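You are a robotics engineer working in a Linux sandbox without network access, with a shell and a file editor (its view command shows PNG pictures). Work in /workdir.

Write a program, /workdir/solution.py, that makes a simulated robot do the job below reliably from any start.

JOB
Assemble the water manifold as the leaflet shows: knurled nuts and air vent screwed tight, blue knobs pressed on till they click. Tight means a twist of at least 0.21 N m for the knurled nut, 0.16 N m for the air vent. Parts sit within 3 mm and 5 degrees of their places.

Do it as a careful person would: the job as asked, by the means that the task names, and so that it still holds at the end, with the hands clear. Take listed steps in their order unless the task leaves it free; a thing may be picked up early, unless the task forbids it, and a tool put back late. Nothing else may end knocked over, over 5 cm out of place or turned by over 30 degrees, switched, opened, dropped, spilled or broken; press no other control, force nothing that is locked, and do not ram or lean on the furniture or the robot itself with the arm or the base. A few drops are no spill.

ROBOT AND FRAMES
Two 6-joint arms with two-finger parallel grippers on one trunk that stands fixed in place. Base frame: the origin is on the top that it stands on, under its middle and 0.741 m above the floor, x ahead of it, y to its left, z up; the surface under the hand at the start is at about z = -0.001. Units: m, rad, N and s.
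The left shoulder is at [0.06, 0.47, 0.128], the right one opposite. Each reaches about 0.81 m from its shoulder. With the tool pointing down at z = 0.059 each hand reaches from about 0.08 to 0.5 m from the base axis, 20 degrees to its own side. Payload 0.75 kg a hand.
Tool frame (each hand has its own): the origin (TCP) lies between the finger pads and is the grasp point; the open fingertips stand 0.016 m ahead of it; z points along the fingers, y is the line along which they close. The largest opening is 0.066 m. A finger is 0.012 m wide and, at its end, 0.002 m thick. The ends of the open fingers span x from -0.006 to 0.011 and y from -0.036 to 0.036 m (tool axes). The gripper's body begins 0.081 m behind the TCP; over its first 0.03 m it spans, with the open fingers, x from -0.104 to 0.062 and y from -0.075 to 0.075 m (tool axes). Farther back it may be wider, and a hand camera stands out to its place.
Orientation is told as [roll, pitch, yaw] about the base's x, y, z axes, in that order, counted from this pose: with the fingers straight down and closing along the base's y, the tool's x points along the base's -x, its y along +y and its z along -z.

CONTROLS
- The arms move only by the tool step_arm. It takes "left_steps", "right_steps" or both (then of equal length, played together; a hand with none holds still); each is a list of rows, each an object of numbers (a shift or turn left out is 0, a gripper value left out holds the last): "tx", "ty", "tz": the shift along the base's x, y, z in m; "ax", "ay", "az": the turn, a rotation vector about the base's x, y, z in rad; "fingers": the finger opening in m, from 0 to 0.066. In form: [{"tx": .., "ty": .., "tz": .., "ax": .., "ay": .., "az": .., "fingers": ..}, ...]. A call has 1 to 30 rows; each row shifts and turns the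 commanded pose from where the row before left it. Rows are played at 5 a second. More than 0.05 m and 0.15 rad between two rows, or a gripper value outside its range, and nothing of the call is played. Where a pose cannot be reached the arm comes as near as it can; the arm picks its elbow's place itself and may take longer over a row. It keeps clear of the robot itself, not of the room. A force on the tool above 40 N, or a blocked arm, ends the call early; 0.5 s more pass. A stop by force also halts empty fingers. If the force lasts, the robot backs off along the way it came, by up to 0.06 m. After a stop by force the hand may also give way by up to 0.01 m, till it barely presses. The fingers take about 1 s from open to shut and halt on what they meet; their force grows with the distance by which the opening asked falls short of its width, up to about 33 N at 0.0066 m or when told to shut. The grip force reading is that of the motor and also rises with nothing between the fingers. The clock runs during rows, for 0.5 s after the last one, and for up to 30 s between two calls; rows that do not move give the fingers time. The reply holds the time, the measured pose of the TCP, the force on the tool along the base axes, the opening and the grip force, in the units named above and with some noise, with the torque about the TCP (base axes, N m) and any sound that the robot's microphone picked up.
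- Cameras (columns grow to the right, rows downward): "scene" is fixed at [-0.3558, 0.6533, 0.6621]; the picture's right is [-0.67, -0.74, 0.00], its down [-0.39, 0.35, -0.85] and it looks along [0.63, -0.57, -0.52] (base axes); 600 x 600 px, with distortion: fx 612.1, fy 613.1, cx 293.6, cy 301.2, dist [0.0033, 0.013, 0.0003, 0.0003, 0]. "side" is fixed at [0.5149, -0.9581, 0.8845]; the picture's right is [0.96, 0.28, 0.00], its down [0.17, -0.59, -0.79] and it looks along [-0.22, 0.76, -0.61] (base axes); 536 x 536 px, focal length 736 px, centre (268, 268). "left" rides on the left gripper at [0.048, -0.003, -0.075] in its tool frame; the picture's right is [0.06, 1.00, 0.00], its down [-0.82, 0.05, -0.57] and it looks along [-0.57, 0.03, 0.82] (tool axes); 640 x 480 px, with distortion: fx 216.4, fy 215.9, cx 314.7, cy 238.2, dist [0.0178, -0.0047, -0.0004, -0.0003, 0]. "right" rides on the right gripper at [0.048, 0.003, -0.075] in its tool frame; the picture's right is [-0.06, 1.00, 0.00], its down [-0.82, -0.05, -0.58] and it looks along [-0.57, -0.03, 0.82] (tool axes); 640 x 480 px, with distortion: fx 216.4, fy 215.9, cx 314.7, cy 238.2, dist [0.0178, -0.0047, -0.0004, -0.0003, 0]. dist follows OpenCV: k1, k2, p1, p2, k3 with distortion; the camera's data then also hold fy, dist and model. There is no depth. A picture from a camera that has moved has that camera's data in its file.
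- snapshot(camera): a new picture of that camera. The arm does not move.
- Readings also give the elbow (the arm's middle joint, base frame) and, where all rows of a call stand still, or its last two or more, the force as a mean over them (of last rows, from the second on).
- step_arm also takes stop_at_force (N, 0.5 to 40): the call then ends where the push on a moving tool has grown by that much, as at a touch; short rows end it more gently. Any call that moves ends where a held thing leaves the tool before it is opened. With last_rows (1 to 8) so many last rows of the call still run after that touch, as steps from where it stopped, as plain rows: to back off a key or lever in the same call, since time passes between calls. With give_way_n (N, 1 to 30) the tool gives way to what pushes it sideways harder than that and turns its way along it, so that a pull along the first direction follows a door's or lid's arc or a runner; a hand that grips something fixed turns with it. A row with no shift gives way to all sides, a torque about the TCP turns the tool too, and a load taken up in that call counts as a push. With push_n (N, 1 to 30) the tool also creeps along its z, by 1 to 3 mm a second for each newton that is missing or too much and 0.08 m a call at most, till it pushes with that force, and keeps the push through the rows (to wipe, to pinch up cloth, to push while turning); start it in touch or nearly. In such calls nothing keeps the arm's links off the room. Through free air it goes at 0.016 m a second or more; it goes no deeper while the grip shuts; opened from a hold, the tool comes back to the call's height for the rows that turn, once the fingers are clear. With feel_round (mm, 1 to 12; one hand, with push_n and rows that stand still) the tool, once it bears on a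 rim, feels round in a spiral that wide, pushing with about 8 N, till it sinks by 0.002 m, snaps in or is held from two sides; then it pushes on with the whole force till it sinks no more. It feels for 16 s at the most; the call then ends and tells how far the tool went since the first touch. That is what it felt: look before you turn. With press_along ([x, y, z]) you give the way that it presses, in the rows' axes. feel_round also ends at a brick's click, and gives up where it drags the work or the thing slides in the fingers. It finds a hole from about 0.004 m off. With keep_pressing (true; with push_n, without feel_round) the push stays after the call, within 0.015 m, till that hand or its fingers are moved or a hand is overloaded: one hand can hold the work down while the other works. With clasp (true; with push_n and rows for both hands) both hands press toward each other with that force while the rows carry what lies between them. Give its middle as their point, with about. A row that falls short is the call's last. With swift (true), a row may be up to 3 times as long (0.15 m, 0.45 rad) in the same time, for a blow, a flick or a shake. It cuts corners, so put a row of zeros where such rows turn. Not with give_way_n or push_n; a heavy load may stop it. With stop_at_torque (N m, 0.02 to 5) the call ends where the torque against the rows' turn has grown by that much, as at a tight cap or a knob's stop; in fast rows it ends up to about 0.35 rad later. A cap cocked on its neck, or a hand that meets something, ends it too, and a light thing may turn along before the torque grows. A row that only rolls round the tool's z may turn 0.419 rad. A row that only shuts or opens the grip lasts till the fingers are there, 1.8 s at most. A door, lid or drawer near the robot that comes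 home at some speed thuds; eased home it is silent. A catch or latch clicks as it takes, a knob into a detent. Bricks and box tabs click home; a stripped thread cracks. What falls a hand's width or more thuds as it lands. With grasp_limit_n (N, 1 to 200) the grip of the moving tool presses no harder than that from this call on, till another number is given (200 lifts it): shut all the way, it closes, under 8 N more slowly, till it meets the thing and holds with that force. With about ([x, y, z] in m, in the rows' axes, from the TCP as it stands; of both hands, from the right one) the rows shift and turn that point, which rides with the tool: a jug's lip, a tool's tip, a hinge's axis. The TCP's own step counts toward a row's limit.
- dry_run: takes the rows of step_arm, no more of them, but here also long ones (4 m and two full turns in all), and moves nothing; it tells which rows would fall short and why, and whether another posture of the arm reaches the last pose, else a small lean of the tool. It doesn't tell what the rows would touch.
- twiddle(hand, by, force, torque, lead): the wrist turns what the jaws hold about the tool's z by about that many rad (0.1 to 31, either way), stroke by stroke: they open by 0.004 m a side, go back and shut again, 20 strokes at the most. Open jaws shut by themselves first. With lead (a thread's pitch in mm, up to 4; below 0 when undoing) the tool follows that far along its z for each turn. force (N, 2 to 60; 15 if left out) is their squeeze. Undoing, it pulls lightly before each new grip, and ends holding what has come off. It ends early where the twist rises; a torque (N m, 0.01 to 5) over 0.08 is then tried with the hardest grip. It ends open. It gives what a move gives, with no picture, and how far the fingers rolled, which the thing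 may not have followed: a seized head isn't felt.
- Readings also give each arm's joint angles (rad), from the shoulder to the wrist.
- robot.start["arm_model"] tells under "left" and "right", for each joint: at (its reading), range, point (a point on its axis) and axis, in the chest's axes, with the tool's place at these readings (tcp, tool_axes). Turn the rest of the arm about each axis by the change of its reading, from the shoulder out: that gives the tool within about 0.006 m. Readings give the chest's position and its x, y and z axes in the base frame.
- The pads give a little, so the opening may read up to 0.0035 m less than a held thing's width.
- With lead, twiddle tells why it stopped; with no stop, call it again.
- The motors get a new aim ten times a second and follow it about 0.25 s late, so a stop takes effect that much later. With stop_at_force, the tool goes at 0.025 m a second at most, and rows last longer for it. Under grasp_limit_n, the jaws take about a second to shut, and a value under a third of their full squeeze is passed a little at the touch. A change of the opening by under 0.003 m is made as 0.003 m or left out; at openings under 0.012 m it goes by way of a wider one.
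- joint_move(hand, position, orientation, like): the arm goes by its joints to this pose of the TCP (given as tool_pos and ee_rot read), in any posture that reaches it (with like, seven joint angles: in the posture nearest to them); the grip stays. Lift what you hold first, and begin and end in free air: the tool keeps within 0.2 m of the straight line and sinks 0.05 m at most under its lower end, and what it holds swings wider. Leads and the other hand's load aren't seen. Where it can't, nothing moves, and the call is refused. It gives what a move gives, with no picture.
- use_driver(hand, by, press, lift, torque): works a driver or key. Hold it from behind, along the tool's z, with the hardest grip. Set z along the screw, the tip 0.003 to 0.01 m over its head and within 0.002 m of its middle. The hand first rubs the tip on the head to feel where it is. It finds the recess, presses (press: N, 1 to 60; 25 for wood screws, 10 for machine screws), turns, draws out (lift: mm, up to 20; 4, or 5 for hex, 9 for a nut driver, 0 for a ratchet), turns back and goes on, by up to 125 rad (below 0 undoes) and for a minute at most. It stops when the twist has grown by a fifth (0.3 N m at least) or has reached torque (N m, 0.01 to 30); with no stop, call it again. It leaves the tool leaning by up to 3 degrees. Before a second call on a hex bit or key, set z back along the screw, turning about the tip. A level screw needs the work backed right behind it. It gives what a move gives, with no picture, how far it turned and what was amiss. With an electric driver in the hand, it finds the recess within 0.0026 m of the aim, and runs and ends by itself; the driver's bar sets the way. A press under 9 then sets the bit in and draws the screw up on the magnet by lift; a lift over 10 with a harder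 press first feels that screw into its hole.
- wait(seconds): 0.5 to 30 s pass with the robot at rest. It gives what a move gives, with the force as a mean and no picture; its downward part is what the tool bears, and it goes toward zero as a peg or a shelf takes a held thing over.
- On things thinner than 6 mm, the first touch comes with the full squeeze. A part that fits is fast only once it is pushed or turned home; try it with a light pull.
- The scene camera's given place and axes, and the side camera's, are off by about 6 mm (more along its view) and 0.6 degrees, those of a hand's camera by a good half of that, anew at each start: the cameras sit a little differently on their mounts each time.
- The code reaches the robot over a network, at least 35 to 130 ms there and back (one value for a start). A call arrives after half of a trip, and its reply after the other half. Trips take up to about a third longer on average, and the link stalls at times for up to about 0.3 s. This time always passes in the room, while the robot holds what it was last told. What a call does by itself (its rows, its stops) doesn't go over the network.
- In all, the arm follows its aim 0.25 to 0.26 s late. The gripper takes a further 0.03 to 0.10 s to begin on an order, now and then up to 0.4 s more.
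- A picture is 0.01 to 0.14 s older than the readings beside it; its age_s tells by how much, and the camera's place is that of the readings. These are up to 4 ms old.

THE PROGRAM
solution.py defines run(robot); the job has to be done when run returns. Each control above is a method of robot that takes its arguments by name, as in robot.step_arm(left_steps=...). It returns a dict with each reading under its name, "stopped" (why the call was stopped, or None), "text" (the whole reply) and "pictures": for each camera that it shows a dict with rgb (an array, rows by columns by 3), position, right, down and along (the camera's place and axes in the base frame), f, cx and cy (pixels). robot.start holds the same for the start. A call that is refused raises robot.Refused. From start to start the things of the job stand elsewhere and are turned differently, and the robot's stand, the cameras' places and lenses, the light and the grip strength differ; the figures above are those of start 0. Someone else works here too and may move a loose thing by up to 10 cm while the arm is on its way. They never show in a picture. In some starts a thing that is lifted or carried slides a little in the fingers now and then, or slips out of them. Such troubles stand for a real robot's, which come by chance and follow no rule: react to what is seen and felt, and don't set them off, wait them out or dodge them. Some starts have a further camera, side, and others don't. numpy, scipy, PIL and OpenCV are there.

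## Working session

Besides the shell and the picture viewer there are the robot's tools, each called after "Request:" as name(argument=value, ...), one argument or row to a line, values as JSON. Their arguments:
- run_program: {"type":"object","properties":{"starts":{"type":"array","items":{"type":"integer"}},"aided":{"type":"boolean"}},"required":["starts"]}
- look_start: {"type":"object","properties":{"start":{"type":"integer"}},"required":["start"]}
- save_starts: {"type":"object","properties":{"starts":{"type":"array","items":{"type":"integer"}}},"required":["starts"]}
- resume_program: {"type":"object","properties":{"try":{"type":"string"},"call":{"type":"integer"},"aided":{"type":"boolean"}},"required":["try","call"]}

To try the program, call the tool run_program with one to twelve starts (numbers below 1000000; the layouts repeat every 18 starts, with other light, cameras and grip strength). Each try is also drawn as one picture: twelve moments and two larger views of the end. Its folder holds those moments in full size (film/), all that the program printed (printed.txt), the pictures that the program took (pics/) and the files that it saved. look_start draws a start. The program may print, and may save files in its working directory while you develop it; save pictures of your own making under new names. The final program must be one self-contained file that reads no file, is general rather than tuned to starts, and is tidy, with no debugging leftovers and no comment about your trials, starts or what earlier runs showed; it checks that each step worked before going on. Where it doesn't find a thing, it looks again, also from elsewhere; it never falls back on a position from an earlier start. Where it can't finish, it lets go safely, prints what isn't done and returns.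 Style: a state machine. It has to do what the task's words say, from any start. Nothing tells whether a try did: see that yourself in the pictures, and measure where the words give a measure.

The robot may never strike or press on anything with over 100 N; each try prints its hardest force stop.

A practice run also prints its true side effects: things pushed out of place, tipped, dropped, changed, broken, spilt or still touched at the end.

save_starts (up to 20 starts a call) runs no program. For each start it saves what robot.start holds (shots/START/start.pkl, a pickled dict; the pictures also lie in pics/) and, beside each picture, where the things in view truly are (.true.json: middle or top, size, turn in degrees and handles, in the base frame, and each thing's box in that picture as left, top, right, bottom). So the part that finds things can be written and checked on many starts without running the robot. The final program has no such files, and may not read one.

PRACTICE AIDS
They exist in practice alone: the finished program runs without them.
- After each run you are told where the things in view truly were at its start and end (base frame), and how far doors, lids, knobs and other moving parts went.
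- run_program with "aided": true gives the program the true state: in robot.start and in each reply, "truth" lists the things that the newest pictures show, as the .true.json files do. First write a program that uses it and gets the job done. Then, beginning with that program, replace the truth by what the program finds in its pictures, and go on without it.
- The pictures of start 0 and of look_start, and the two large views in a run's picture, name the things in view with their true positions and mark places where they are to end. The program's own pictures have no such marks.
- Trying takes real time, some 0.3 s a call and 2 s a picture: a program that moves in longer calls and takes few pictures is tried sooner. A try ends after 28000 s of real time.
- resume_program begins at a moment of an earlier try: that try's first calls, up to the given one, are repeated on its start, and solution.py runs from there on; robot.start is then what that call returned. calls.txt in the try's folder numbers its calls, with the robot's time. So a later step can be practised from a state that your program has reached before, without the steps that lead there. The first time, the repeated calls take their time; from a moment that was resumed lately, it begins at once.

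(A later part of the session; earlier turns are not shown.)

```bash
cd /workdir && cat src/d_parts.py src/b_things.py
```

```text
from c_vision import *


# ---------------------------------------------------------------- finding loose parts

class Part:
    """A part at a place in the board's frame."""

    def __init__(self, kind, middle, axis=EZ):
        self.kind, self.middle, self.axis = kind, np.array(middle), np.array(axis)
        self.pose = frame(swing(EZ, axis), middle)
        self.solids = kind.shape.solids_at(self.pose)
        self.tilt = angle(EZ, axis)

    def moved(self, pose):
        return Part(self.kind, carry(pose, self.middle), pose[:3, :3] @ self.axis)


class View:
    """A picture in which parts are sought; what is known already is blanked out."""

    def __init__(self, picture, known):
        self.picture, self.eye, self.back = picture, picture.camera[:3, 3], inverse(picture.camera)
        self.open = np.pad(picture.free[2:-2, 2:-2], 2)
        self.blank(known, 2.5 * MM)
        lighter = self.against_ground()
        rough = cv2.blur(abs(lighter - cv2.GaussianBlur(lighter, (0, 0), 2)), (3, 3))
        odd = np.maximum(ramp(abs(lighter + 0.1), 0.2, 0.45), ramp(rough, 0.025, 0.07))
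        brass, blue, red, plain = (picture.colours[name] for name in ("brass", "blue", "red", "plain"))
        dark, glare = ramp(-lighter, 0.4, 0.9), ramp(lighter, 0.15, 0.35)
        suits = {"brass": brass + (1 - np.maximum(brass, blue)) * np.maximum(0.3 * odd, 0.6 * glare + 0.5 * dark),
                 "steel": plain * (0.4 + 0.35 * odd), "blue": blue + 0.3 * plain * odd, "red": 2 * red - 0.5,
                 "white": plain * (0.4 + 0.6 * np.maximum(glare, picture.colours["light"])),
                 "dark": np.maximum(dark * (1 - blue), 0.5 * brass)}
        self.suits = 2 * np.stack([suits[name] for name in COLOURS], -1) - 1

    def against_ground(self):
        """How much lighter each pixel is than the board or the table behind it, as a logarithm."""
        height, width = self.open.shape
        rays = self.picture.rays(np.stack(np.meshgrid(np.arange(3.5, width, 8), np.arange(3.5, height, 8)), -1))
        rays = cv2.resize(np.float32(rays @ self.back[:3, :3]), (width, height))
        beyond = beyond_board(self.eye + rays * self.eye[2] / np.maximum(-rays[..., 2:], 1e-3))
        grey = np.log(self.picture.smooth.mean(2) + 0.03)
        lighter = np.zeros_like(grey)
        for region in (beyond < 0, beyond >= 0):
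            near = region & (self.open > 0) & (beyond < 40 * MM)
            if near.any():
                step = grey - np.median(grey[near][::7])
                usual = np.float32(region & (abs(step) < 0.35)) * self.open
                lighter += region * (step - cv2.blur(step * usual, (81, 81)) / (cv2.blur(usual, (81, 81)) + 0.01))
        return lighter

    def blank(self, solids, margin):
        self.open = self.open * self.picture.outside([carry(self.back, hull_of(solid, margin)) for solid in solids], 1)

    def pixels(self, points):
        pixels = np.clip(self.picture.project(carry(self.back, points)) + 0.5, 0, np.array(self.open.shape[::-1]) - 1)
        return pixels[..., 1].astype(int), pixels[..., 0].astype(int)

    def likeness(self, kind, middles, axes):
        """For each pose: the area that looks right less the area that looks wrong, the area that shows, the whole."""
        points, colours, areas = kind.looks
        toward = unit(self.eye - middles)
        look = np.round(np.arccos(np.clip((toward * axes).sum(1), -1, 1)) / (5 * DEG)).astype(int)
        rows, columns = self.pixels(middles[:, None] + points[look] @ frames_along(axes, toward).transpose(0, 2, 1))
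        shows = self.open[rows, columns]
        suits = self.suits[rows, columns, colours[look]] * shows
        patches = np.array([(suits * (colours[look] == COLOURS.index(name))).mean(1) for name in ("brass", "red")])
        return areas[look] * [suits.mean(1) + 2 * np.minimum(patches, 0).sum(0), shows.mean(1), 1 + 0 * look]

    def spots(self, colour):
        """The rays through the patches of a colour, each with the patch's size in square mm."""
        mask = np.uint8(self.picture.colours[colour] * self.open > 0.5)
        _, _, stats, middles = cv2.connectedComponentsWithStats(mask)
        rays = self.picture.rays(middles[1:])
        for count, local, ray in zip(stats[1:, 4], rays, rays @ self.back[:3, :3]):
            if ray[2] < -0.45 * length(ray) and count > 5:
                yield count * (self.eye[2] / ray[2] / self.picture.focal[0] / MM) ** 2 / length(local), ray

    def point_on(self, ray, heights):
        return self.eye + np.multiply.outer((heights - self.eye[2]) / ray[2], ray)


def likeness(views, kind, middles, axes):
    """The same over several views, of which the near ones count more."""
    return sum(view.likeness(kind, middles, axes) * (0.25 / length(view.eye - middles[0])) ** 2 for view in views)


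def tilted_axes(tilt, count):
    """Axes with that tilt, headed all round."""
    return turn(np.outer(np.arange(count if np.sin(tilt) > 0.1 else 1) * 2 * np.pi / count, EZ)) @ turn(tilt * EY) @ EZ


def resting_axes(kind, stance, point):
    """The ways a part can rest in that stance near the point, also tipped over the board's edge."""
    axes = tilted_axes(stance * DEG, 24)
    if abs(beyond_board(point) - 8 * MM) > max(kind.height, 25 * MM) or (kind.tall and stance == 0):
        return axes
    outward = np.eye(3)[(abs(point[:2]) - BOARD_HALF).argmax()] * np.sign(point)
    tips = (0, 17) if kind.tall else (0, 16, 23, 31)
    return np.vstack([axes @ turn(np.cross(EZ, outward) * tip * DEG).T for tip in tips])


def climb(views, kind, middles, axes):
    """The likeliest pose near the given ones, as a part, with its likeness."""
    random = np.random.default_rng(0)
    for spread in (6, 3, 1.5, 0.7):
        best = np.argsort(-likeness(views, kind, middles, axes)[0])[np.arange(120) % min(len(axes), 6)]
        steps = random.normal(0, spread, (120, 3)) * (np.arange(120) >= 6)[:, None]
        axes = np.einsum("nij,nj->ni", turn(steps * EZ * 2 * DEG), axes[best])
        middles = kind.rest(middles[best] + steps * MM, axes)
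    scores = likeness(views, kind, middles, axes)
    best = scores[0].argmax()
    return Part(kind, middles[best], axes[best]), scores[:, best]


def explain(views, view, colour, ray):
    """The part that best explains a patch of colour, with its likeness."""
    point, found = view.point_on(ray, 10 * MM), []
    views = [other for other in views if other is view or other.likeness(KNOB, point[None], EZ[None])[1] > 0]
    for kind in (kind for kind in KINDS if kind.cue == colour):
        for stance in kind.stances:
            axes, middles = resting_axes(kind, stance, point), []
            for height in kind.cue_heights:
                middle = np.tile(point, (len(axes), 1))
                for _ in range(2):
                    middle = view.point_on(ray, (kind.rest(middle, axes) + height * axes)[:, 2]) - height * axes
                middles.append(middle)
            axes = np.tile(axes, (len(middles), 1))
            found.append(climb(views, kind, kind.rest(np.vstack(middles), axes), axes))
    found.sort(key=lambda f: -f[1][0])  # DEV
    found[0][0].rival = found[1][1][0] / max(found[0][1][0], 1), found[1][0].kind.name, round(found[1][0].tilt / DEG)  # DEV
    return max(found, key=lambda pair: pair[1][0])


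def on_bench(point):
    """Whether loose parts can lie there; the leaflet stands behind the board's left half."""
    return beyond_board(point) < 130 * MM and point[0] < (195 if point[1] > -50 * MM else 240) * MM


def find_parts(views, where=on_bench):
    """The parts that the views show, each blanked out as it is found."""
    parts = []
    for colour in ("red", "blue", "brass"):
        spots = sorted(((size, ray, view) for view in views for size, ray in view.spots(colour)), key=lambda s: -s[0])
        for size, ray, view in spots:
            point = view.point_on(ray, 15 * MM)
            if 15 < size < 2500 and where(point) and view.open[view.pixels(point)]:
                part, (right, shows, whole) = explain(views, view, colour, ray)
                part.info = "%s %d q %.2f shows %.2f rival %.2f %s %d" % (colour, size, right / max(shows, 1), shows / whole, *part.rival)  # DEV
                if right > part.kind.least_like * max(shows, 0.5 * whole):
                    parts.append(part)
                    for other in views:
                        other.blank(part.solids, 2 * MM)
                else: log("   no", part.kind.name, fmt(part.middle), part.info)  # DEV
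    return parts


def fit_part(picture, part, shifts, tilts, axes=np.eye(3), others=(), offsets=np.zeros((1, 6)), pivot=0.0):
    """The part as the picture's edges show it, and their agreement from 0 to 1.

    It may be off by the shifts along the given axes and by the tilts about a pivot so far above its middle,
    and is sought from each of the offsets.
    """
    back, both = inverse(picture.camera), np.kron(np.eye(2), axes)
    seen = np.kron(np.eye(2), back[:3, :3]) @ both
    others = [(carry(back, a), carry(back, b), r) for a, b, r in others]
    fit = max((Fit(picture, part.kind.shape, back @ part.pose, seen @ inverse(spread_of(shifts, tilts)) @ seen.T,
                   carry(back, part.middle + pivot * EZ), others, back @ nudged(part.pose, both @ offset), spacing=2)
               for offset in offsets), key=lambda f: f.score - 0.008 * f.surprise)
    picture.fits.append(fit)  # DEV
    pose = picture.camera @ fit.pose
    return Part(part.kind, pose[:3, 3], pose[:3, 2]), fit.score


def fit_resting(picture, part, others):
    on_edge = abs(beyond_board(part.middle)) < max(part.kind.height / 2, part.kind.radius)
    tipped = on_edge and min(abs(part.tilt - stance * DEG) for stance in part.kind.stances) > 2 * DEG
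    tilt = (6 if tipped else 0.5) * DEG
    return fit_part(picture, part, mm(3, 3, 0.4), [tilt, tilt, 8 * DEG], others=others)


def fit_held(picture, part, tool):
    """The part between the fingers, where it can slide and swivel about the line of their closing; or None."""
    unmasked = copy(picture)
    unmasked.free = np.ones_like(picture.free)

    def steps(*rows):
        return [np.r_[mm(x, 0, z), 0, pitch * DEG, 0] for x, z, pitch in rows]

    def fit(pose, offsets):
        return fit_part(unmasked, Part(part.kind, pose[:3, 3], pose[:3, 2]), mm(2.5, 0.4, 2.5),
                        np.array([1, 5, 1]) * DEG, tool[:3, :3], offsets=offsets)

    near = steps((0, 0, 0), (4, 2, 0), (-4, -2, 0), (0, 7, 0), (0, 0, 14), (0, 0, -14))
    best, score = fit(part.pose, near)
    if score < (0.4 if part.kind is INSERT else 0.52):
        far = steps(*product((-6, 0, 6), (-6, 0, 6, 12), range(-80, 81, 20)))
        rough = [fit(tool @ nudged(inverse(tool) @ part.pose, step), near[:1]) for step in far]
        for other, _ in sorted(rough, key=lambda pair: -pair[1])[:5]:
            other, other_score = fit(other.pose, near)
            if other_score - 0.06 > score:
                best, score = other, other_score - 0.06
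    log("  heldfit %.2f" % score)  # DEV
    return best if score > (0.3 if part.kind is INSERT else 0.4) else None


def fit_seated(picture, home, others):
    """The part as it sits on its port, where it can stand proud and lean; None if it is not there."""
    offsets = [np.r_[0, 0, z, 0, 0, 0] for z in mm(0, 4, 8, 12, 17)]
    part, score = fit_part(picture, home, mm(0.15, 0.15, 8), 2.5 * DEG, others=others, offsets=offsets,
                           pivot=7 * MM - home.kind.height / 2)
    right, shows, _ = View(picture, []).likeness(part.kind, part.middle[None], part.axis[None])[:, 0]
    log("  CHECK", part.kind.name, "%.2f like %.2f up %.1f" % (score, right / max(shows, 1), (part.middle - home.middle)[2] / MM), round(part.tilt / DEG), versus(part))  # DEV
    return part if score > 0.43 and right > 0.05 * shows else None


class Bench:
    """What is known of the work: the loose parts, and the bar with the parts that are fitted to it."""

    def __init__(self):
        self.loose, self.fitted, self.missed_grasps, self.shape, self.bar = [], [], [], BAR, np.eye(4)
        self.seats = [Part(kind, [*port[:2], kind.home_z])
                      for kind in KINDS for port in ([VENT_PORT] if kind is VENT else VALVE_PORTS)]

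    fixed_solids = property(lambda self: self.shape.solids_at(self.bar))
    open_seats = property(lambda self: [seat for seat in self.seats if seat not in self.fitted])

    def loose_solids(self, skip=None):
        return [solid for part in self.loose if part is not skip for solid in part.solids]

    def at_level(self, seat, level):
        """The seat's part with its middle at that level over the bar as it stands."""
        return Part(seat.kind, carry(self.bar, [*seat.middle[:2], level]))

    def fill(self, seat):
        self.fitted.append(seat)
        self.shape = self.shape.joined(seat.kind.shape, seat.pose)

    def take_stock(self, pictures):
        self.loose = find_parts([View(picture, self.fixed_solids) for picture in pictures])

    def review(self, picture, around, skip=None, load=()):
        """Brings the loose parts near a point up to date, and returns those that are new there."""
        view, kept = View(picture, self.fixed_solids + list(load)), []
        for part in self.loose:
            right, shows, whole = view.likeness(part.kind, part.middle[None], part.axis[None])[:, 0]
            gone = length(part.middle - around) < 0.08 and shows > 0.8 * whole and right < -0.5 * shows
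            if gone: log("   gone", part.kind.name, fmt(part.middle), right / shows)  # DEV
            if part is not skip and not gone:
                kept.append(part)
        view.blank([solid for part in kept for solid in part.solids], 3 * MM)
        new = find_parts([view], lambda point: on_bench(point) and length(point - around) < 0.12)
        self.loose = kept + new
        return new

    def find_again(self, picture, part):
        """The part as a picture from nearby shows it, or None if it has gone."""
        found = [new for new in self.review(picture, part.middle, skip=part) if new.kind is part.kind]
        nearest = min(found, key=lambda new: length(new.middle - part.middle), default=None)
        if nearest is None or length(nearest.middle - part.middle) > 15 * MM:
            exact, score = fit_resting(picture, part, self.fixed_solids)
            log("  again: unseen %.2f" % score, versus(exact))  # DEV
            if score < 0.5:
                return nearest
        else:
            self.loose.remove(nearest)
            exact, score = fit_resting(picture, nearest, self.fixed_solids)
            log("  again %.2f" % score, versus(nearest), versus(exact), nearest.info)  # DEV
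            if score < 0.3:
                exact = nearest
        self.loose.append(exact)
        return exact
from a_geometry import *


# ---------------------------------------------------------------- what the things look like
# Board frame: origin in the middle of the board's top, x away from the robot, y to its left.

BOARD_HALF = np.array([150, 290]) * MM
TABLE_Z = -8 * MM
BAR_X, BAR_Z, BAR_HALF, PORT_Z = -70 * MM, 30 * MM, 152 * MM, 64 * MM
VALVE_PORTS = [np.array([BAR_X, y * MM, PORT_Z]) for y in (100, 40, -20, -80)]
VENT_PORT = np.array([BAR_X, -136 * MM, PORT_Z])
HOLDERS = np.array([(-99, 196, 0), (-41, 196, 0), (-99, 254, 0), (-41, 254, 0), (80, -240, 0)]) * MM


def mm(*values):
    return np.array(values, float) * MM


def board_shape():
    shape = Shape()
    corners = [mm(-150, -290, -1.4), mm(150, -290, -1.4), mm(150, 290, -1.4), mm(-150, 290, -1.4)]
    for a, b in zip(corners, corners[1:] + corners[:1]):
        for k in range(4):
            shape.line(a + (b - a) * k / 4, a + (b - a) * (k + 1) / 4)
    return shape


def bar_shape():
    """The bare manifold bar where it nominally stands."""
    shape = Shape()
    shape.cylinder(mm(-70, -152.2, 30), mm(-70, 122, 30), 18.15 * MM, rims=(1, 0))
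    shape.cylinder(mm(-70, 122, 30), mm(-70, 138, 30), 22 * MM, rims=(0, 0), wall=0)
    shape.cylinder(mm(-70, 138, 30), mm(-70, 152.8, 30), 12.8 * MM, rims=(0, 1))
    for port in VALVE_PORTS + [VENT_PORT]:
        shape.cylinder(port - mm(0, 0, 14), port, 11 * MM, rims=(0, 1), wall=0)
        shape.circle(port, EZ, 8.6 * MM)
    for port in VALVE_PORTS:
        y = port[1] / MM
        shape.cylinder(mm(-87, y, 26.8), mm(-109.6, y, 26.8), 9.7 * MM, rims=(0, 0.5), wall=0.5)
        label = [mm(-87.25, y - 13.2, 39.5), mm(-87.25, y + 13.2, 39.5),
                 mm(-82.3, y + 13.2, 44.8), mm(-82.3, y - 13.2, 44.8)]
        for a, b in zip(label, label[1:] + label[:1]):
            shape.line(a, b, facing=(-1, 0, 0.7))
    for y in (-108, 70):
        for side in (-1, 1):
            shape.line(mm(-116, y + side * 10.8, 3.6), mm(-85, y + side * 10.8, 3.6))
            shape.line(mm(-55, y + side * 10.8, 3.6), mm(-24, y + side * 10.8, 3.6))
            shape.line(mm(-70 + side * 49.8, y - 7, 3.6), mm(-70 + side * 49.8, y + 7, 3.6))
            shape.circle(mm(-70, y + side * 5.15, 30), EY, 19.35 * MM)
    return shape


def finger_shape(opening):
    """The straight edges of both fingers in the tool's frame."""
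    edges = [((7.65, 0.1, 16.15), (-0.4, 0.15, 16.35)), ((-2.15, 0.35, 14.4), (-25.6, 6.9, -49.8)),
             ((8.5, 3.8, 14.45), (15.35, 19.45, -20.15)), ((9.6, 6.75, -41.35), (6.85, 4.8, -25.75)),
             ((10.85, 7.0, -43.7), (19.15, 7.95, -52.5)), ((11.9, 8.35, -55.2), (-0.85, 8.15, -55.25))]
    shape = Shape()
    for side in (-1, 1):
        for ends in edges:
            shape.line(*[(mm(*end) + EY * opening / 2) * [1, side, 1] for end in ends])
    return shape


def finger_hulls(opening):
    """Corners of convex pieces that cover both fingers, in the tool's frame."""
    wedge = mm((8.7, 0, 16.3), (-1.4, 0, 16.4), (8.5, 2.5, 16), (-26, 7, -50), (-18, 7.5, -60), (15.5, 20, -21),
               (10, 7, -43), (-18, 30, -60))
    root = mm((10, 7, -43), (22, 7, -45), (27, 8, -53), (16, 9, -58), (-18, 8, -60), (-18, 9, -72),
              (17, 45, -30), (27, 45, -50), (-18, 45, -72))
    return [(hull + EY * opening / 2) * [1, side, 1] for hull in (wedge, root) for side in (-1, 1)]


COLOURS = ["brass", "steel", "blue", "red", "white", "dark"]


@dataclass(eq=False)
class Kind:
    """A kind of round part. Its frame sits in its middle, with z along its axis."""

    name: str
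    profile: list       # its outline from foot to top: radius and height in mm, and the colour up to there
    cue: str            # the colour by which it is sought
    least_like: float   # how well a picture has to match to show one
    stances: tuple      # the tilts at which it can rest on a flat top, in degrees
    grip_height: float  # where it is pinched, above its middle
    grip_width: float
    levels: np.ndarray  # its middle's height when clear of its seat, loosely on, and home
    torque: float       # the wrist's reading at which it is well tight; none for a push fit

    def __post_init__(self):
        corners = mm((0, 0), *[corner[:2] for corner in self.profile])
        self.radius, self.height = corners.max(0)
        self.tall = self.height > 2 * self.radius
        self.clear_z, self.loose_z, self.home_z = self.levels
        corners[:, 1] -= self.height / 2
        self.faces = [(*a, *b, corner[2]) for a, b, corner in zip(corners, corners[1:], self.profile)]
        self.shape, self.cue_heights = Shape(), []
        for r0, z0, r1, z1, colour in self.faces:
            if r1 > 0:
                self.shape.circle(z1 * EZ, EZ, r1)
            if z1 > z0:
                self.shape.cylinder(z0 * EZ, z1 * EZ, min(r0, r1), rims=(0, 0), wall=float(r0 == r1))
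            if colour == self.cue and z1 - z0 > 5 * MM:
                self.cue_heights.append((z0 + z1) / 2)

    @cached_property
    def skin(self):
        """Points of the surface with their normals, areas in square mm, and colours."""
        rings = []
        for r0, z0, r1, z1, colour in self.faces:
            width = np.hypot(r1 - r0, z1 - z0)
            count = round(width / MM + 0.5)
            rings += [(r0 + t * (r1 - r0), z0 + t * (z1 - z0), (z1 - z0) / width, (r0 - r1) / width, width / count,
                       COLOURS.index(colour)) for t in (np.arange(count) + 0.5) / count]
        radius, z, out, up, width, colour = np.repeat(rings, 48, axis=0).T
        t = np.arange(len(z)) * 2 * np.pi / 48
        return (np.c_[radius * np.cos(t), radius * np.sin(t), z], np.c_[out * np.cos(t), out * np.sin(t), up],
                radius * width * 2 * np.pi / 48 / MM ** 2, colour.astype(int))

    @cached_property
    def looks(self):
        """For views 5 degrees apart: even samples of what shows, their colours, and its area in square mm."""
        points, normals, areas, colours = self.skin
        picks, totals = [], []
        for eye in turn(np.outer(np.arange(0, 181, 5) * DEG, EY)) @ EZ:
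            showing = np.cumsum(areas * np.maximum(normals @ eye, 0) * ~hidden(points, eye, self.shape.solids, -1e-4))
            picks.append(np.searchsorted(showing, (np.arange(200) + 0.5) / 200 * showing[-1]))
            totals.append(showing[-1])
        return points[np.array(picks)], colours[np.array(picks)], np.array(totals)

    def rest(self, middles, axes):
        """The middles, raised or lowered till the part touches the board or the table."""
        points = middles[:, None] + self.skin[0][::11] @ frames_along(axes, -EZ).transpose(0, 2, 1)
        return middles + np.outer((ground(points) - points[..., 2]).max(1), EZ)


def beyond_board(points):
    """How far outside the board's edge the points lie, negative on the board."""
    return np.maximum(abs(points[..., 0]) - BOARD_HALF[0], abs(points[..., 1]) - BOARD_HALF[1])


def ground(points):
    return np.where(beyond_board(points) > 0, TABLE_Z, 0)


BOARD, BAR = board_shape(), bar_shape()
INSERT = Kind("valve insert",
              [(5.3, 0, "brass"), (6.8, 1.5, "brass"), (6.8, 14, "brass"), (10.9, 14, "steel"), (10.9, 16, "steel"),
               (6.2, 16, "steel"), (6.2, 31, "steel"), (5.3, 32, "steel"), (3.9, 32, "steel"), (3.9, 44.5, "brass"),
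               (2.9, 46, "brass"), (0, 46, "brass")],
              cue="brass", least_like=0.17, stances=(0, 104), grip_height=1.5 * MM, grip_width=11.5 * MM,
              levels=mm(87, 80.7, 73.3), torque=0)
NUT = Kind("knurled nut",
           [(11.3, 0, "dark"), (15.7, 0, "brass"), (15.7, 16, "brass"), (7.2, 16, "brass"), (0, 16, "dark")],
           cue="brass", least_like=0.36, stances=(0, 90, 180), grip_height=1.5 * MM, grip_width=30.7 * MM,
           levels=mm(104, 68.3, 64), torque=0.32)
VENT = Kind("air vent",
            [(6.6, 0, "brass"), (6.6, 13, "brass"), (15, 13, "steel"), (15, 41, "steel"), (13.4, 44, "steel"),
             (5.5, 44, "steel"), (5.5, 51.8, "red"), (4.6, 53, "red"), (0, 53, "red")],
            cue="red", least_like=0.15, stances=(0, 90), grip_height=0.5 * MM, grip_width=29 * MM,
            levels=mm(90.5, 82.7, 78), torque=0.27)
KNOB = Kind("valve knob",
            [(18.3, 0, "blue"), (18.3, 15.6, "blue"), (15.3, 19, "blue"), (9, 19, "blue"), (0, 19, "white")],
            cue="blue", least_like=0.4, stances=(0, 90, 180), grip_height=0, grip_width=35.8 * MM,
            levels=mm(105.5, 100, 93.8), torque=0)
KINDS = [INSERT, NUT, VENT, KNOB]
```

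```bash
cd /workdir && cat src/f_plan.py; cat build.py devhooks.py odd.py
```

```text
from e_arm import *


# ---------------------------------------------------------------- planning

HOVER = 60 * MM
PINCH, ROLLING_PINCH = mm(3.2, 0, 12), mm(0, 0, 12)
CELL = 2.5 * MM
CELLS = np.stack(np.meshgrid(np.arange(-0.55, 0.4, CELL), np.arange(-0.7, 0.7, CELL), 0, indexing="ij"), -1)[:, :, 0]
PITCHES = wrap(np.arange(48) * 7.5 * DEG)
AZIMUTHS = np.arange(24) * 15 * DEG
FLANGE_IN_THE_WAY = np.interp(PITCHES / DEG, (-134, -128, -97, 83, 91, 97), (100, 8, 0, 0, 3, 100))


def box_points(low, high):
    axes = [np.linspace(a, b, int((b - a) / 25) + 2) * MM for a, b in zip(low, high)]
    return np.stack(np.meshgrid(*axes), -1).reshape(-1, 3)


HAND_BODY = np.vstack([box_points((-35, -75, -130), (64, 75, -81)), box_points((30, -25, -100), (70, 25, -60)),
                       box_points((-115, -30, -140), (-30, 30, -85)), box_points((-35, -35, -240), (35, 35, -150))])


def finger_points(opening):
    edges = [((8.7, 0, 16.3), (10, 7, -43)), ((-1.4, 0, 16.4), (-26, 7, -50)), ((8.5, 2.5, 16), (15.5, 20, -21)),
             ((15.5, 20, -21), (27, 40, -50)), ((-1.4, 2.5, 16), (-18, 30, -60)), ((3.5, 2.5, 16), (0, 32, -50))]
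    points = np.vstack([mm(*a) + np.outer(np.linspace(0, 1, 10) ** 1.5, mm(*b) - mm(*a)) for a, b in edges])
    return np.vstack([(points + EY * opening / 2) * [1, side, 1] for side in (-1, 1)])


class Relief:
    """How high things stand over each spot of the board's frame."""

    def __init__(self, bench, arms, skip=None):
        x, y, _ = np.moveaxis(CELLS, -1, 0)
        ahead, aside, _ = np.moveaxis(sum(carry(arm.board, CELLS) for arm in arms) / len(arms), -1, 0)
        post, shoulder = np.hypot(ahead, aside), abs(arms[0].linkage.shoulder)
        mount = np.hypot(np.maximum(ahead - shoulder[0], 0), abs(aside) - shoulder[1])
        robot = [(post < 0.057, 0.06), (post < 0.034, 1), (mount < 0.085, 0.2),
                 ((ahead < shoulder[0] + 0.11) & (abs(aside) > shoulder[1] - 0.11), 0.015)]
        room = [(y > -0.04, np.minimum(TABLE_Z + 1.6 * (x - 0.178), 0.27)), (x > 0.24, 0.06),
                ((x > 0.1) & (y < -0.33), 0.045)]
        self.heights = np.max([ground(CELLS)] + [np.where(at, z, -1) for at, z in robot + room], 0).astype(np.float32)
        rings = [(holder, holder + 5 * MM * EZ, 11 * MM) for holder in HOLDERS]
        for solid in bench.fixed_solids + bench.loose_solids(skip) + rings:
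            hull, footprint = hull_of(solid), np.zeros(x.shape, np.uint8)
            cv2.fillConvexPoly(footprint, cv2.convexHull(np.stack(self.cells(hull)[::-1], -1)), 1)
            np.maximum(self.heights, hull[:, 2].max() + 2 * MM, out=self.heights, where=footprint > 0)
        self.grown = {}

    @staticmethod
    def cells(points):
        cells = np.clip((points - CELLS[0, 0])[..., :2] / CELL + 0.5, 0, np.array(CELLS.shape[:2]) - 1).astype(np.int32)
        return cells[..., 0], cells[..., 1]

    def headroom(self, poses, points, margins):
        """For each margin and pose: the least height of the tool's points over what lies within the margin."""
        points = points @ poses[:, :3, :3].transpose(0, 2, 1) + poses[:, None, :3, 3]
        cells = self.cells(points)
        for margin in set(margins) - set(self.grown):
            span = np.arange(-round(margin / CELL), round(margin / CELL) + 1) * CELL
            self.grown[margin] = cv2.dilate(self.heights, np.uint8(np.hypot(span, span[:, None]) < margin + CELL / 3))
        return np.array([(points[..., 2] - self.grown[margin][cells]).min(1) for margin in margins])

    def crowding(self, poses, points):
        """A cost for bulky or moving points that come near something; 100 and more is too near."""
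        return np.array([100, 3, 1]) @ (self.headroom(poses, points, mm(10, 20, 32.5)) < mm(8, 16, 28)[:, None])

    def finger_crowding(self, poses, opening):
        return np.array([100, 3, 1.5, 0.5]) @ (self.headroom(poses, finger_points(opening), mm(2.5, 5, 7.5, 12.5)) < 0)

    def free_spots(self, arms, near, count=4):
        """Flat, open spots that the arms reach, the best first."""
        flat = (self.heights < ground(CELLS) + MM) & (abs(beyond_board(CELLS)) > CELL) & (beyond_board(CELLS) < 0.12)
        room = cv2.distanceTransform(np.uint8(flat & (CELLS[..., 0] < BOARD_HALF[0])), cv2.DIST_L2, 5) * CELL
        cost = 6 * ramp(-room, -0.06, -0.025) + 100 * (room < 0.025) + 2 * np.linalg.norm(CELLS - near, axis=2)
        for arm in arms:
            reach = np.linalg.norm((carry(arm.board, CELLS) - arm.linkage.shoulder)[..., :2], axis=2)
            cost += 60 * np.maximum(abs(reach - 0.42) - 0.1, 0) + 100 * (reach > 0.565)
        for _ in range(count):
            spot = CELLS[np.unravel_index(cost.argmin(), cost.shape)]
            cost += 1000 * (np.linalg.norm(CELLS - spot, axis=2) < 0.04)
            yield spot


def strain(arm, poses):
    """A cost for awkward postures; 100 and more is out of reach."""
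    q = arm.rough_joints(poses)
    wrists = (arm.board @ poses)[:, :3] @ np.r_[arm.linkage.wrist, 1]
    stretch = np.linalg.norm(wrists - arm.linkage.shoulder, axis=1) / arm.linkage.span
    possible = arm.linkage.allows(q, 0.12) & (q[:, 4] > 0.35) & (abs(q[:, 3]) < 2) & (stretch < 0.978)
    possible &= (wrists[:, 0] > 0.1) | (arm.sign * wrists[:, 1] > 0.05)
    return np.where(possible, 0.15 * abs(q[:, 5]) + 0.4 * abs(q[:, 3]) + stretch + 2 * ramp(stretch, 0.93, 0.98), 100)


def tool_on(kind, pitch, pinch=PINCH):
    """The tool's pose in the frame of a part that it pinches at that angle to its axis."""
    off_flange = (kind is INSERT) * 1.3 * MM * pitch ** 2
    return shifted(spin(EY, pitch) @ frame(TOOL_DOWN, -TOOL_DOWN @ pinch), (kind.grip_height + off_flange) * EZ)


class Holds:
    """For each of the PITCHES, the best way for an arm to hold a part where it is: cost, pose and opening."""

    def __init__(self, arm, relief, bench, part, rise=HOVER, seated=False):
        kind = part.kind
        poses = frame(frames_along(part.axis, EZ + 0.01 * EX), part.middle) @ spin(EZ, AZIMUTHS)[:, None]
        poses = (poses @ np.array([tool_on(kind, pitch) for pitch in PITCHES])).reshape(-1, 4, 4)
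        lean = np.arccos(np.clip(-poses[:, 2, 2], -1, 1))
        costs = 100.0 * ((lean > 80 * DEG) | (abs(poses[:, 2, 1]) > 0.27)) + 2.4 * lean ** 2 + 8 * abs(poses[:, 2, 1])
        costs += (kind is INSERT) * np.tile(FLANGE_IN_THE_WAY, len(AZIMUTHS))
        costs -= (not seated) * (np.linalg.norm((poses - arm.pose) * [1, 1, 1, 3], axis=(1, 2)) < 0.33)
        for missed in bench.missed_grasps:
            costs += 5 * (np.linalg.norm((poses - missed) * [1, 1, 1, 15], axis=(1, 2)) < 0.6)
        some = costs < 100
        costs[some] += np.maximum(strain(arm, poses[some]), strain(arm, shifted(poses[some], rise * EZ)))
        some, openings = costs < 100, np.zeros(len(poses))
        if some.any():
            choices = np.maximum(kind.grip_width + mm(18, 10), 2 * kind.radius + 3 * MM)
            lacking = MM - relief.headroom(poses[some], finger_points(choices[1]), [2.5 * MM])[0]
            tools = poses[some] = shifted(poses[some], np.outer(np.clip(lacking, 0, 3 * MM), EZ))
            tightness = np.array([relief.finger_crowding(tools, opening) for opening in choices]) + [[0], [1]]
            openings[some] = choices[tightness.argmin(0)]
            eyes = tools[:, :3] @ arm.mount[:, 3] + rise * EZ
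            costs[some] += tightness.min(0) + relief.crowding(tools, HAND_BODY)
            if seated:
                bearing = unit((eyes - part.middle)[:, :2])
                costs[some] += abs(bearing[:, 1]) + 0.3 * bearing[:, 0] + 3 * (eyes[:, 2] < 0.14)
            else:
                top = part.middle + kind.height / 2 * part.axis
                costs[some] += 4 * hidden(eyes, part.middle, bench.fixed_solids, 3 * MM)
                costs[some] += hidden(2 * top - eyes, top, bench.fixed_solids, 5 * MM)
                costs[some] += relief.finger_crowding(shifted(tools, (rise - 10 * MM) * EZ), WIDE_OPEN)
        best = costs.reshape(len(AZIMUTHS), -1).argmin(0) * len(PITCHES) + np.arange(len(PITCHES))
        self.part, self.costs, self.poses, self.openings = part, costs[best], poses[best], openings[best]


class Move:
    """The best way to take a part by one set of holds and to leave it by another, on a seat or aside."""

    def __init__(self, arm, taking, leaving, seat=None):
        askew = abs(PITCHES) > DEG
        costs = taking.costs + leaving.costs + 2.5 * askew
        if seat and not (seat.kind.tall and taking.part.tilt > 45 * DEG):
            costs = costs + 100 * askew
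        k = costs.argmin()
        self.arm, self.seat, self.cost, self.pitch = arm, seat, costs[k], PITCHES[k]
        self.part, self.grasp, self.opening = taking.part, taking.poses[k], taking.openings[k]
        self.goal, self.release, self.release_opening = leaving.part, leaving.poses[k], leaving.openings[k]
        self.taking = taking

    def holds_with(self, held):
        """The holds that are left with the part so between the fingers."""
        nearest = np.argmax([tool_on(held.kind, pitch)[2, :3] @ held.axis for pitch in PITCHES])
        holds = copy(self.taking)
        holds.costs = np.where(PITCHES == PITCHES[nearest], 0, 100)
        holds.poses, holds.openings = [self.grasp] * len(PITCHES), [self.opening] * len(PITCHES)
        return {self.arm: holds}

    def turn_back(self):
        """Makes the move end where it began."""
        self.seat, self.goal, self.release, self.release_opening = None, self.part, self.grasp, self.opening


def cheapest(moves):
    return min((move for move in moves if move and move.cost < 100), key=lambda move: move.cost, default=None)


class Planner:
    """Works out how one loose part gets to one of the seats."""

    def __init__(self, bench, arms, part, seats):
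        self.bench, self.arms, self.part = bench, arms, part
        self.relief = Relief(bench, arms, skip=part)
        kind = part.kind
        rise = kind.clear_z + 12 * MM - kind.loose_z
        self.seatings = [(arm, seat, Holds(arm, self.relief, bench, bench.at_level(seat, kind.loose_z), rise, True))
                         for arm in arms for seat in seats]
        self.seatings = [seating for seating in self.seatings if seating[2].costs[0] < 100]

    def holds(self, part):
        return {arm: Holds(arm, self.relief, self.bench, part) for arm in self.arms}

    def straight(self, holds):
        return cheapest(Move(arm, holds[arm], leaving, seat) for arm, seat, leaving in self.seatings)

    def aside(self, holds):
        """The best move to a free spot from which the part gets on more easily."""
        kind, moves = self.part.kind, []
        takers = [arm for arm in holds if holds[arm].costs.min() < 100]
        fitter = min(self.seatings, key=lambda seating: seating[2].costs[0], default=self.arms)[0]
        arms = [fitter] if fitter in takers else self.arms
        for tilt in (kind.stances if kind.tall else (0, 15, 38, 97.5))[int(self.part.tilt > 45 * DEG):]:
            for spot in self.relief.free_spots(arms, self.part.middle):
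                for axis in tilted_axes(tilt * DEG, 8):
                    there = self.holds(Part(kind, kind.rest(spot[None], axis[None])[0], axis))
                    move, onward = cheapest(Move(arm, holds[arm], there[arm]) for arm in takers), self.straight(there)
                    if move:
                        move.cost += 2 + min(onward.cost if onward else 40, 40)
                        moves.append(move)
            if cheapest(moves):
                break
        return cheapest(moves)

    def best_move(self):
        """Its rank puts awkward parts first, while the ports around are still bare."""
        holds = self.holds(self.part)
        move = self.straight(holds)
        if not move or move.cost > 12:
            move = cheapest([move, self.aside(holds)])
        if move:
            awkward = all(hold.costs[0] >= 100 for hold in holds.values())
            move.rank = (not awkward, awkward and move.seat is not None, move.cost)
        return move


def route(arm, relief, goal, load):
    """Joint angles along a clear way to the goal; load holds points of what the tool carries."""
    start, end = arm.q, arm.joints_for(goal)
    hub = arm.linkage.solve(frame(TOOL_DOWN, [0.23, arm.sign * 0.2, 0.16]))
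    points, best = np.vstack([HAND_BODY, finger_points(arm.opening), *load]), (np.inf, None)
    for lift in (0, 0.06, 0.12, 0.2, 0.3, 0.45):
        for place in (None, start, end, hub):
            wrist_turn = [] if place is None else [np.r_[place[:3], start[3:]], np.r_[place[:3], end[3:]]]
            stops = [start] + [q - lift * np.eye(6)[1] for q in [start] + wrist_turn + [end]] + [end]
            path = np.vstack([a + np.outer(eased(length((b - a) / [0.08, 0.08, 0.1, 0.14, 0.14, 0.14])), b - a)
                              for a, b in zip(stops, stops[1:]) if length(b - a) > 0] + [end])
            cost = len(path) + 3 * relief.crowding(arm.pose_at(path), points).sum()
            best = min(best, (cost, path), key=lambda pair: pair[0])
    log("  route", len(best[1]), "crowd", (best[0] - len(best[1])) // 3)  # DEV
    return best[1]


def rolling_range(arm, relief):
    """How far the hand can roll either way where it stands, as the first and the last reading."""
    rolls = np.linspace(-2.7, 2.7, 55)
    poses = arm.pose @ spin(EZ, rolls - arm.rolled)
    blocked = rolls[relief.crowding(poses, HAND_BODY) >= 100]
    return (max(blocked[blocked < arm.rolled] + 0.2, default=rolls[0]),
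            min(blocked[blocked > arm.rolled] - 0.2, default=rolls[-1]))
#!/usr/bin/env python3
"""build.py [final | main.py]: joins src/*.py into solution.py; lines marked '# DEV' are dropped from the final one."""
import sys,glob,re
arg=sys.argv[1] if len(sys.argv)>1 else ''
text=''
for f in sorted(glob.glob('/workdir/src/[a-z]_*.py')):
    s=re.sub(r'^from [a-z]_\w+ import \*\n','',open(f).read(),flags=re.M)
    text+=('\n\n' if text else '')+s.strip('\n')+'\n'
if arg=='final':
    text=''.join(l for l in text.splitlines(True) if not l.rstrip().endswith('# DEV'))
else:
    text+='\n\n'+open('/workdir/devhooks.py').read()
    if arg: text+='\n\n'+open(arg).read()
    text+='\n\n_run=run\ndef run(robot):\n    global RB,LOGF\n    LOGF=open("dev.txt","w",buffering=1); RB=Logged(robot); _run(RB)\n'
    open('/workdir/sol_dev.py','w').write(text)
open('/workdir/solution.py','w').write(text); compile(text,'solution.py','exec'); print(len(text.splitlines()),'lines')
import sys, pickle as _pickle, time as _time, os as _os
np.set_printoptions(precision=4,suppress=True,linewidth=170)
LOGF=None; RB=None; QUIET=False; MAXCALLS=1500; MAXSECS=5400; _T0=_time.time()
class Logged:
    def __init__(s,robot):
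        s._r=robot; s.start=robot.start; s.Refused=robot.Refused; s._f=open('log.pkl','wb'); s._n=0; s.last=robot.start; s.truth=robot.start.get('truth')
        s._put('start',{},robot.start)
    def _put(s,name,kw,r):
        d={k:v for k,v in r.items() if k!='pictures'}
        d['pictures']={c:{k:v for k,v in p.items() if k!='rgb'} for c,p in r.get('pictures',{}).items()}
        _pickle.dump((s._n,name,kw,d),s._f); s._f.flush()
    def note(s,tag,data):
        _pickle.dump((s._n,'note',tag,data),s._f); s._f.flush()
    def __getattr__(s,name):
        def call(**kw):
            s._n+=1
            if s._n>MAXCALLS or _time.time()-_T0>MAXSECS: print('WATCHDOG',s._n,flush=True); _os._exit(3)
            r=getattr(s._r,name)(**kw); s._put(name,kw,r); s.truth=r.get('truth') or s.truth
            if 'left_tool_pos' in r: s.last=r
            ex={k:v for k,v in r.items() if not k.startswith(('left_','right_','chest')) and 'joints allow' not in k and k not in('text','truth','pictures','time','taken','stops so far') and v is not None}
            if ex: log('   >',name,str(ex)[:300])
            return r
        return call
def log(*a):
    if LOGF: print(RB._n,*a,file=LOGF)
    elif not QUIET: print(*a)
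def note(tag,data):
    if RB: RB.note(tag,data)
def fmt(v):
    v=np.asarray(v); return '['+' '.join('%.1f'%x for x in v[:3]/MM)+(' | '+' '.join('%.1f'%x for x in v[3:]/DEG) if len(v)>3 else '')+']'
def sketch(pic,fits=None,sc=1,crop=None):
    crop=[0,0,pic.width,pic.height] if crop is None else [max(0,int(v)) for v in crop]
    im=(pic.rgb[crop[1]:crop[3],crop[0]:crop[2],::-1]*255).astype(np.uint8)
    if not im.size: return np.zeros((9,9,3),np.uint8)
    im=cv2.resize(im,None,fx=sc,fy=sc,interpolation=cv2.INTER_CUBIC)
    for f in (getattr(pic,'fits',[]) if fits is None else fits):
        m=getattr(f,'match',f)
        if not len(m.pixels): continue
        for p,w in zip(m.pixels,m.nearest(np.zeros(len(m.pixels)),0.8)[1]):
            x,y=np.round((p-crop[:2]+.5)*sc-.5).astype(int); cv2.circle(im,(x,y),int(sc>2),(0,255,0) if w>.3 else (0,0,255),-1)
    return im
def keep(pic,tag,crop=(215,95,415,295),sc=2):
    if LOGF:
        _os.makedirs('dbg',exist_ok=True); cv2.imwrite('dbg/%04d_%s.jpg'%(RB._n,tag.replace(' ','_')),sketch(pic,None,sc,crop),[1,92])
def true_parts(truth=None):
    b=[t for t in RB.start['truth'] if t['name']=='water manifold board'][0]
    B=frame(turn(EZ*(b['yaw']+90)*DEG),b['centre'])
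    return B,[(t['name'],carry(inverse(B),t['centre']),t.get('tilt'),t.get('yaw')) for t in (truth or RB.truth)]
def versus(part):
    if not RB or not RB.truth: return ''
    try: T=[t for t in true_parts()[1] if t[0]==part.kind.name]
    except IndexError: return ''
    if not T: return '(no truth)'
    t=min(T,key=lambda t:length(t[1]-part.middle)); return 'err%s t%d/%s'%(fmt(part.middle-t[1]),round(part.tilt/DEG),t[2]) if length(t[1]-part.middle)<.03 else '(no truth)'
def show(m):
    return '%s %s %s t%d -> %s cost %.1f pitch %d lean %d/%d open %d'%(m.arm.side[0],m.part.kind.name[-6:],fmt(m.part.middle),m.part.tilt/DEG,'seat %d'%(m.seat.middle[1]/MM) if m.seat else 'ASIDE '+fmt(m.goal.middle),m.cost,m.pitch/DEG,angle(-EZ,m.grasp[:3,2])/DEG,angle(-EZ,m.release[:3,2])/DEG,m.opening/MM)
def trace(job,state):
    log('==',state.name,'t%d'%job.link.reply['time'],'real %d cpu %d'%(_time.time()-_T0,_time.process_time()))
#!/usr/bin/env python3
"""odd.py RUNPREFIX : only the unusual lines of the dev logs"""
import sys,glob,re,numpy as np
from ana import readlog
vec=lambda s:np.array(s.replace('|','').split(),float)
for d in sorted(sum([glob.glob('runs/'+a+'*') for a in sys.argv[1:]],[])):
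    print('#',d[5:]); out=[]; L=open(d+'/dev.txt').read().splitlines(); kind=''; ns=0; strokes=[]
    for i,l in enumerate(L):
        l=re.sub(' +',' ',l); w=l.split(' ')
        if len(w)<3: continue
        n,t=w[0],w[1]; B=re.findall(r'\[([-\d. |]+)\]',l); say=None
        ns=ns+1 if t=='settle' else ns if t=='>' else 0
        if t=='move':
            kind=re.search(r'move \w (.*?) \[',l).group(1)[-4:].strip(); mv=l
        elif t=='==' and w[2]=='PICK' and ('ASIDE' in mv or ' pitch 0' not in mv and kind not in('sert','vent')): say=' '.join(mv.split(' ')[2:]).replace('cost ','c').replace('pitch ','p')
        elif t=='settle' and ns==4:
            e=vec(B[0])
            if np.hypot(*e[:2])>1.6 or abs(e[2])>3.5: say='unsettled '+B[0]
        elif t=='TROUBLE': say=l[len(n)+1:][:110]
        elif t=='again' and (float(w[2])<.45 or len(B)>1 and abs(vec(B[1])).max()>3): say=l[len(n)+1:][:75]
        elif t in('again:','gone','REFUSED'): say=l[len(n)+1:][:70]
        elif t=='held' and (float(w[2])<.38 or abs(vec(B[1])).max()>4.5 or len(B)>2 and abs(vec(B[2])).max()>3): say=l[len(n)+1:]
        elif t=='proud' and (vec(B[0])[2]>2.2 or abs(vec(B[0])[:2]).max()>2.5 or vec(B[0])[2]<-4): say='proud [%s] F[%s]'%(B[0],B[1])
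        elif t=='stroke':
            strokes.append(float(w[2]))
            if abs(vec(B[0])[:2]).max()>2.5: say=l[len(n)+1:]
        elif t=='tighten':
            T=[float(x) for x in w[2:-2]]
            if len(T)>7 or len(T)<2 or max(T)>.48 or sum(strokes)<17: say='%s after %.1f'%(l[len(n)+1:],sum(strokes))
        elif t=='press' and (kind=='knob' and (w[2]!='22' )): say=l[len(n)+1:]
        elif t=='CHECK':
            strokes=[]
            if float(w[4])<.55 or abs(float(w[8]))>2 or int(w[9])>3: say=l[len(n)+1:]
        elif t=='>' and 'stopped' in l and 'torque grew' not in l and 'it sank' not in l: say=re.sub(r'.*hand\): ','STOP ',l)[:60]
        elif t=='route' and int(w[4])>=100: say=l[len(n)+1:]
        if say: print(n,kind,say)
```

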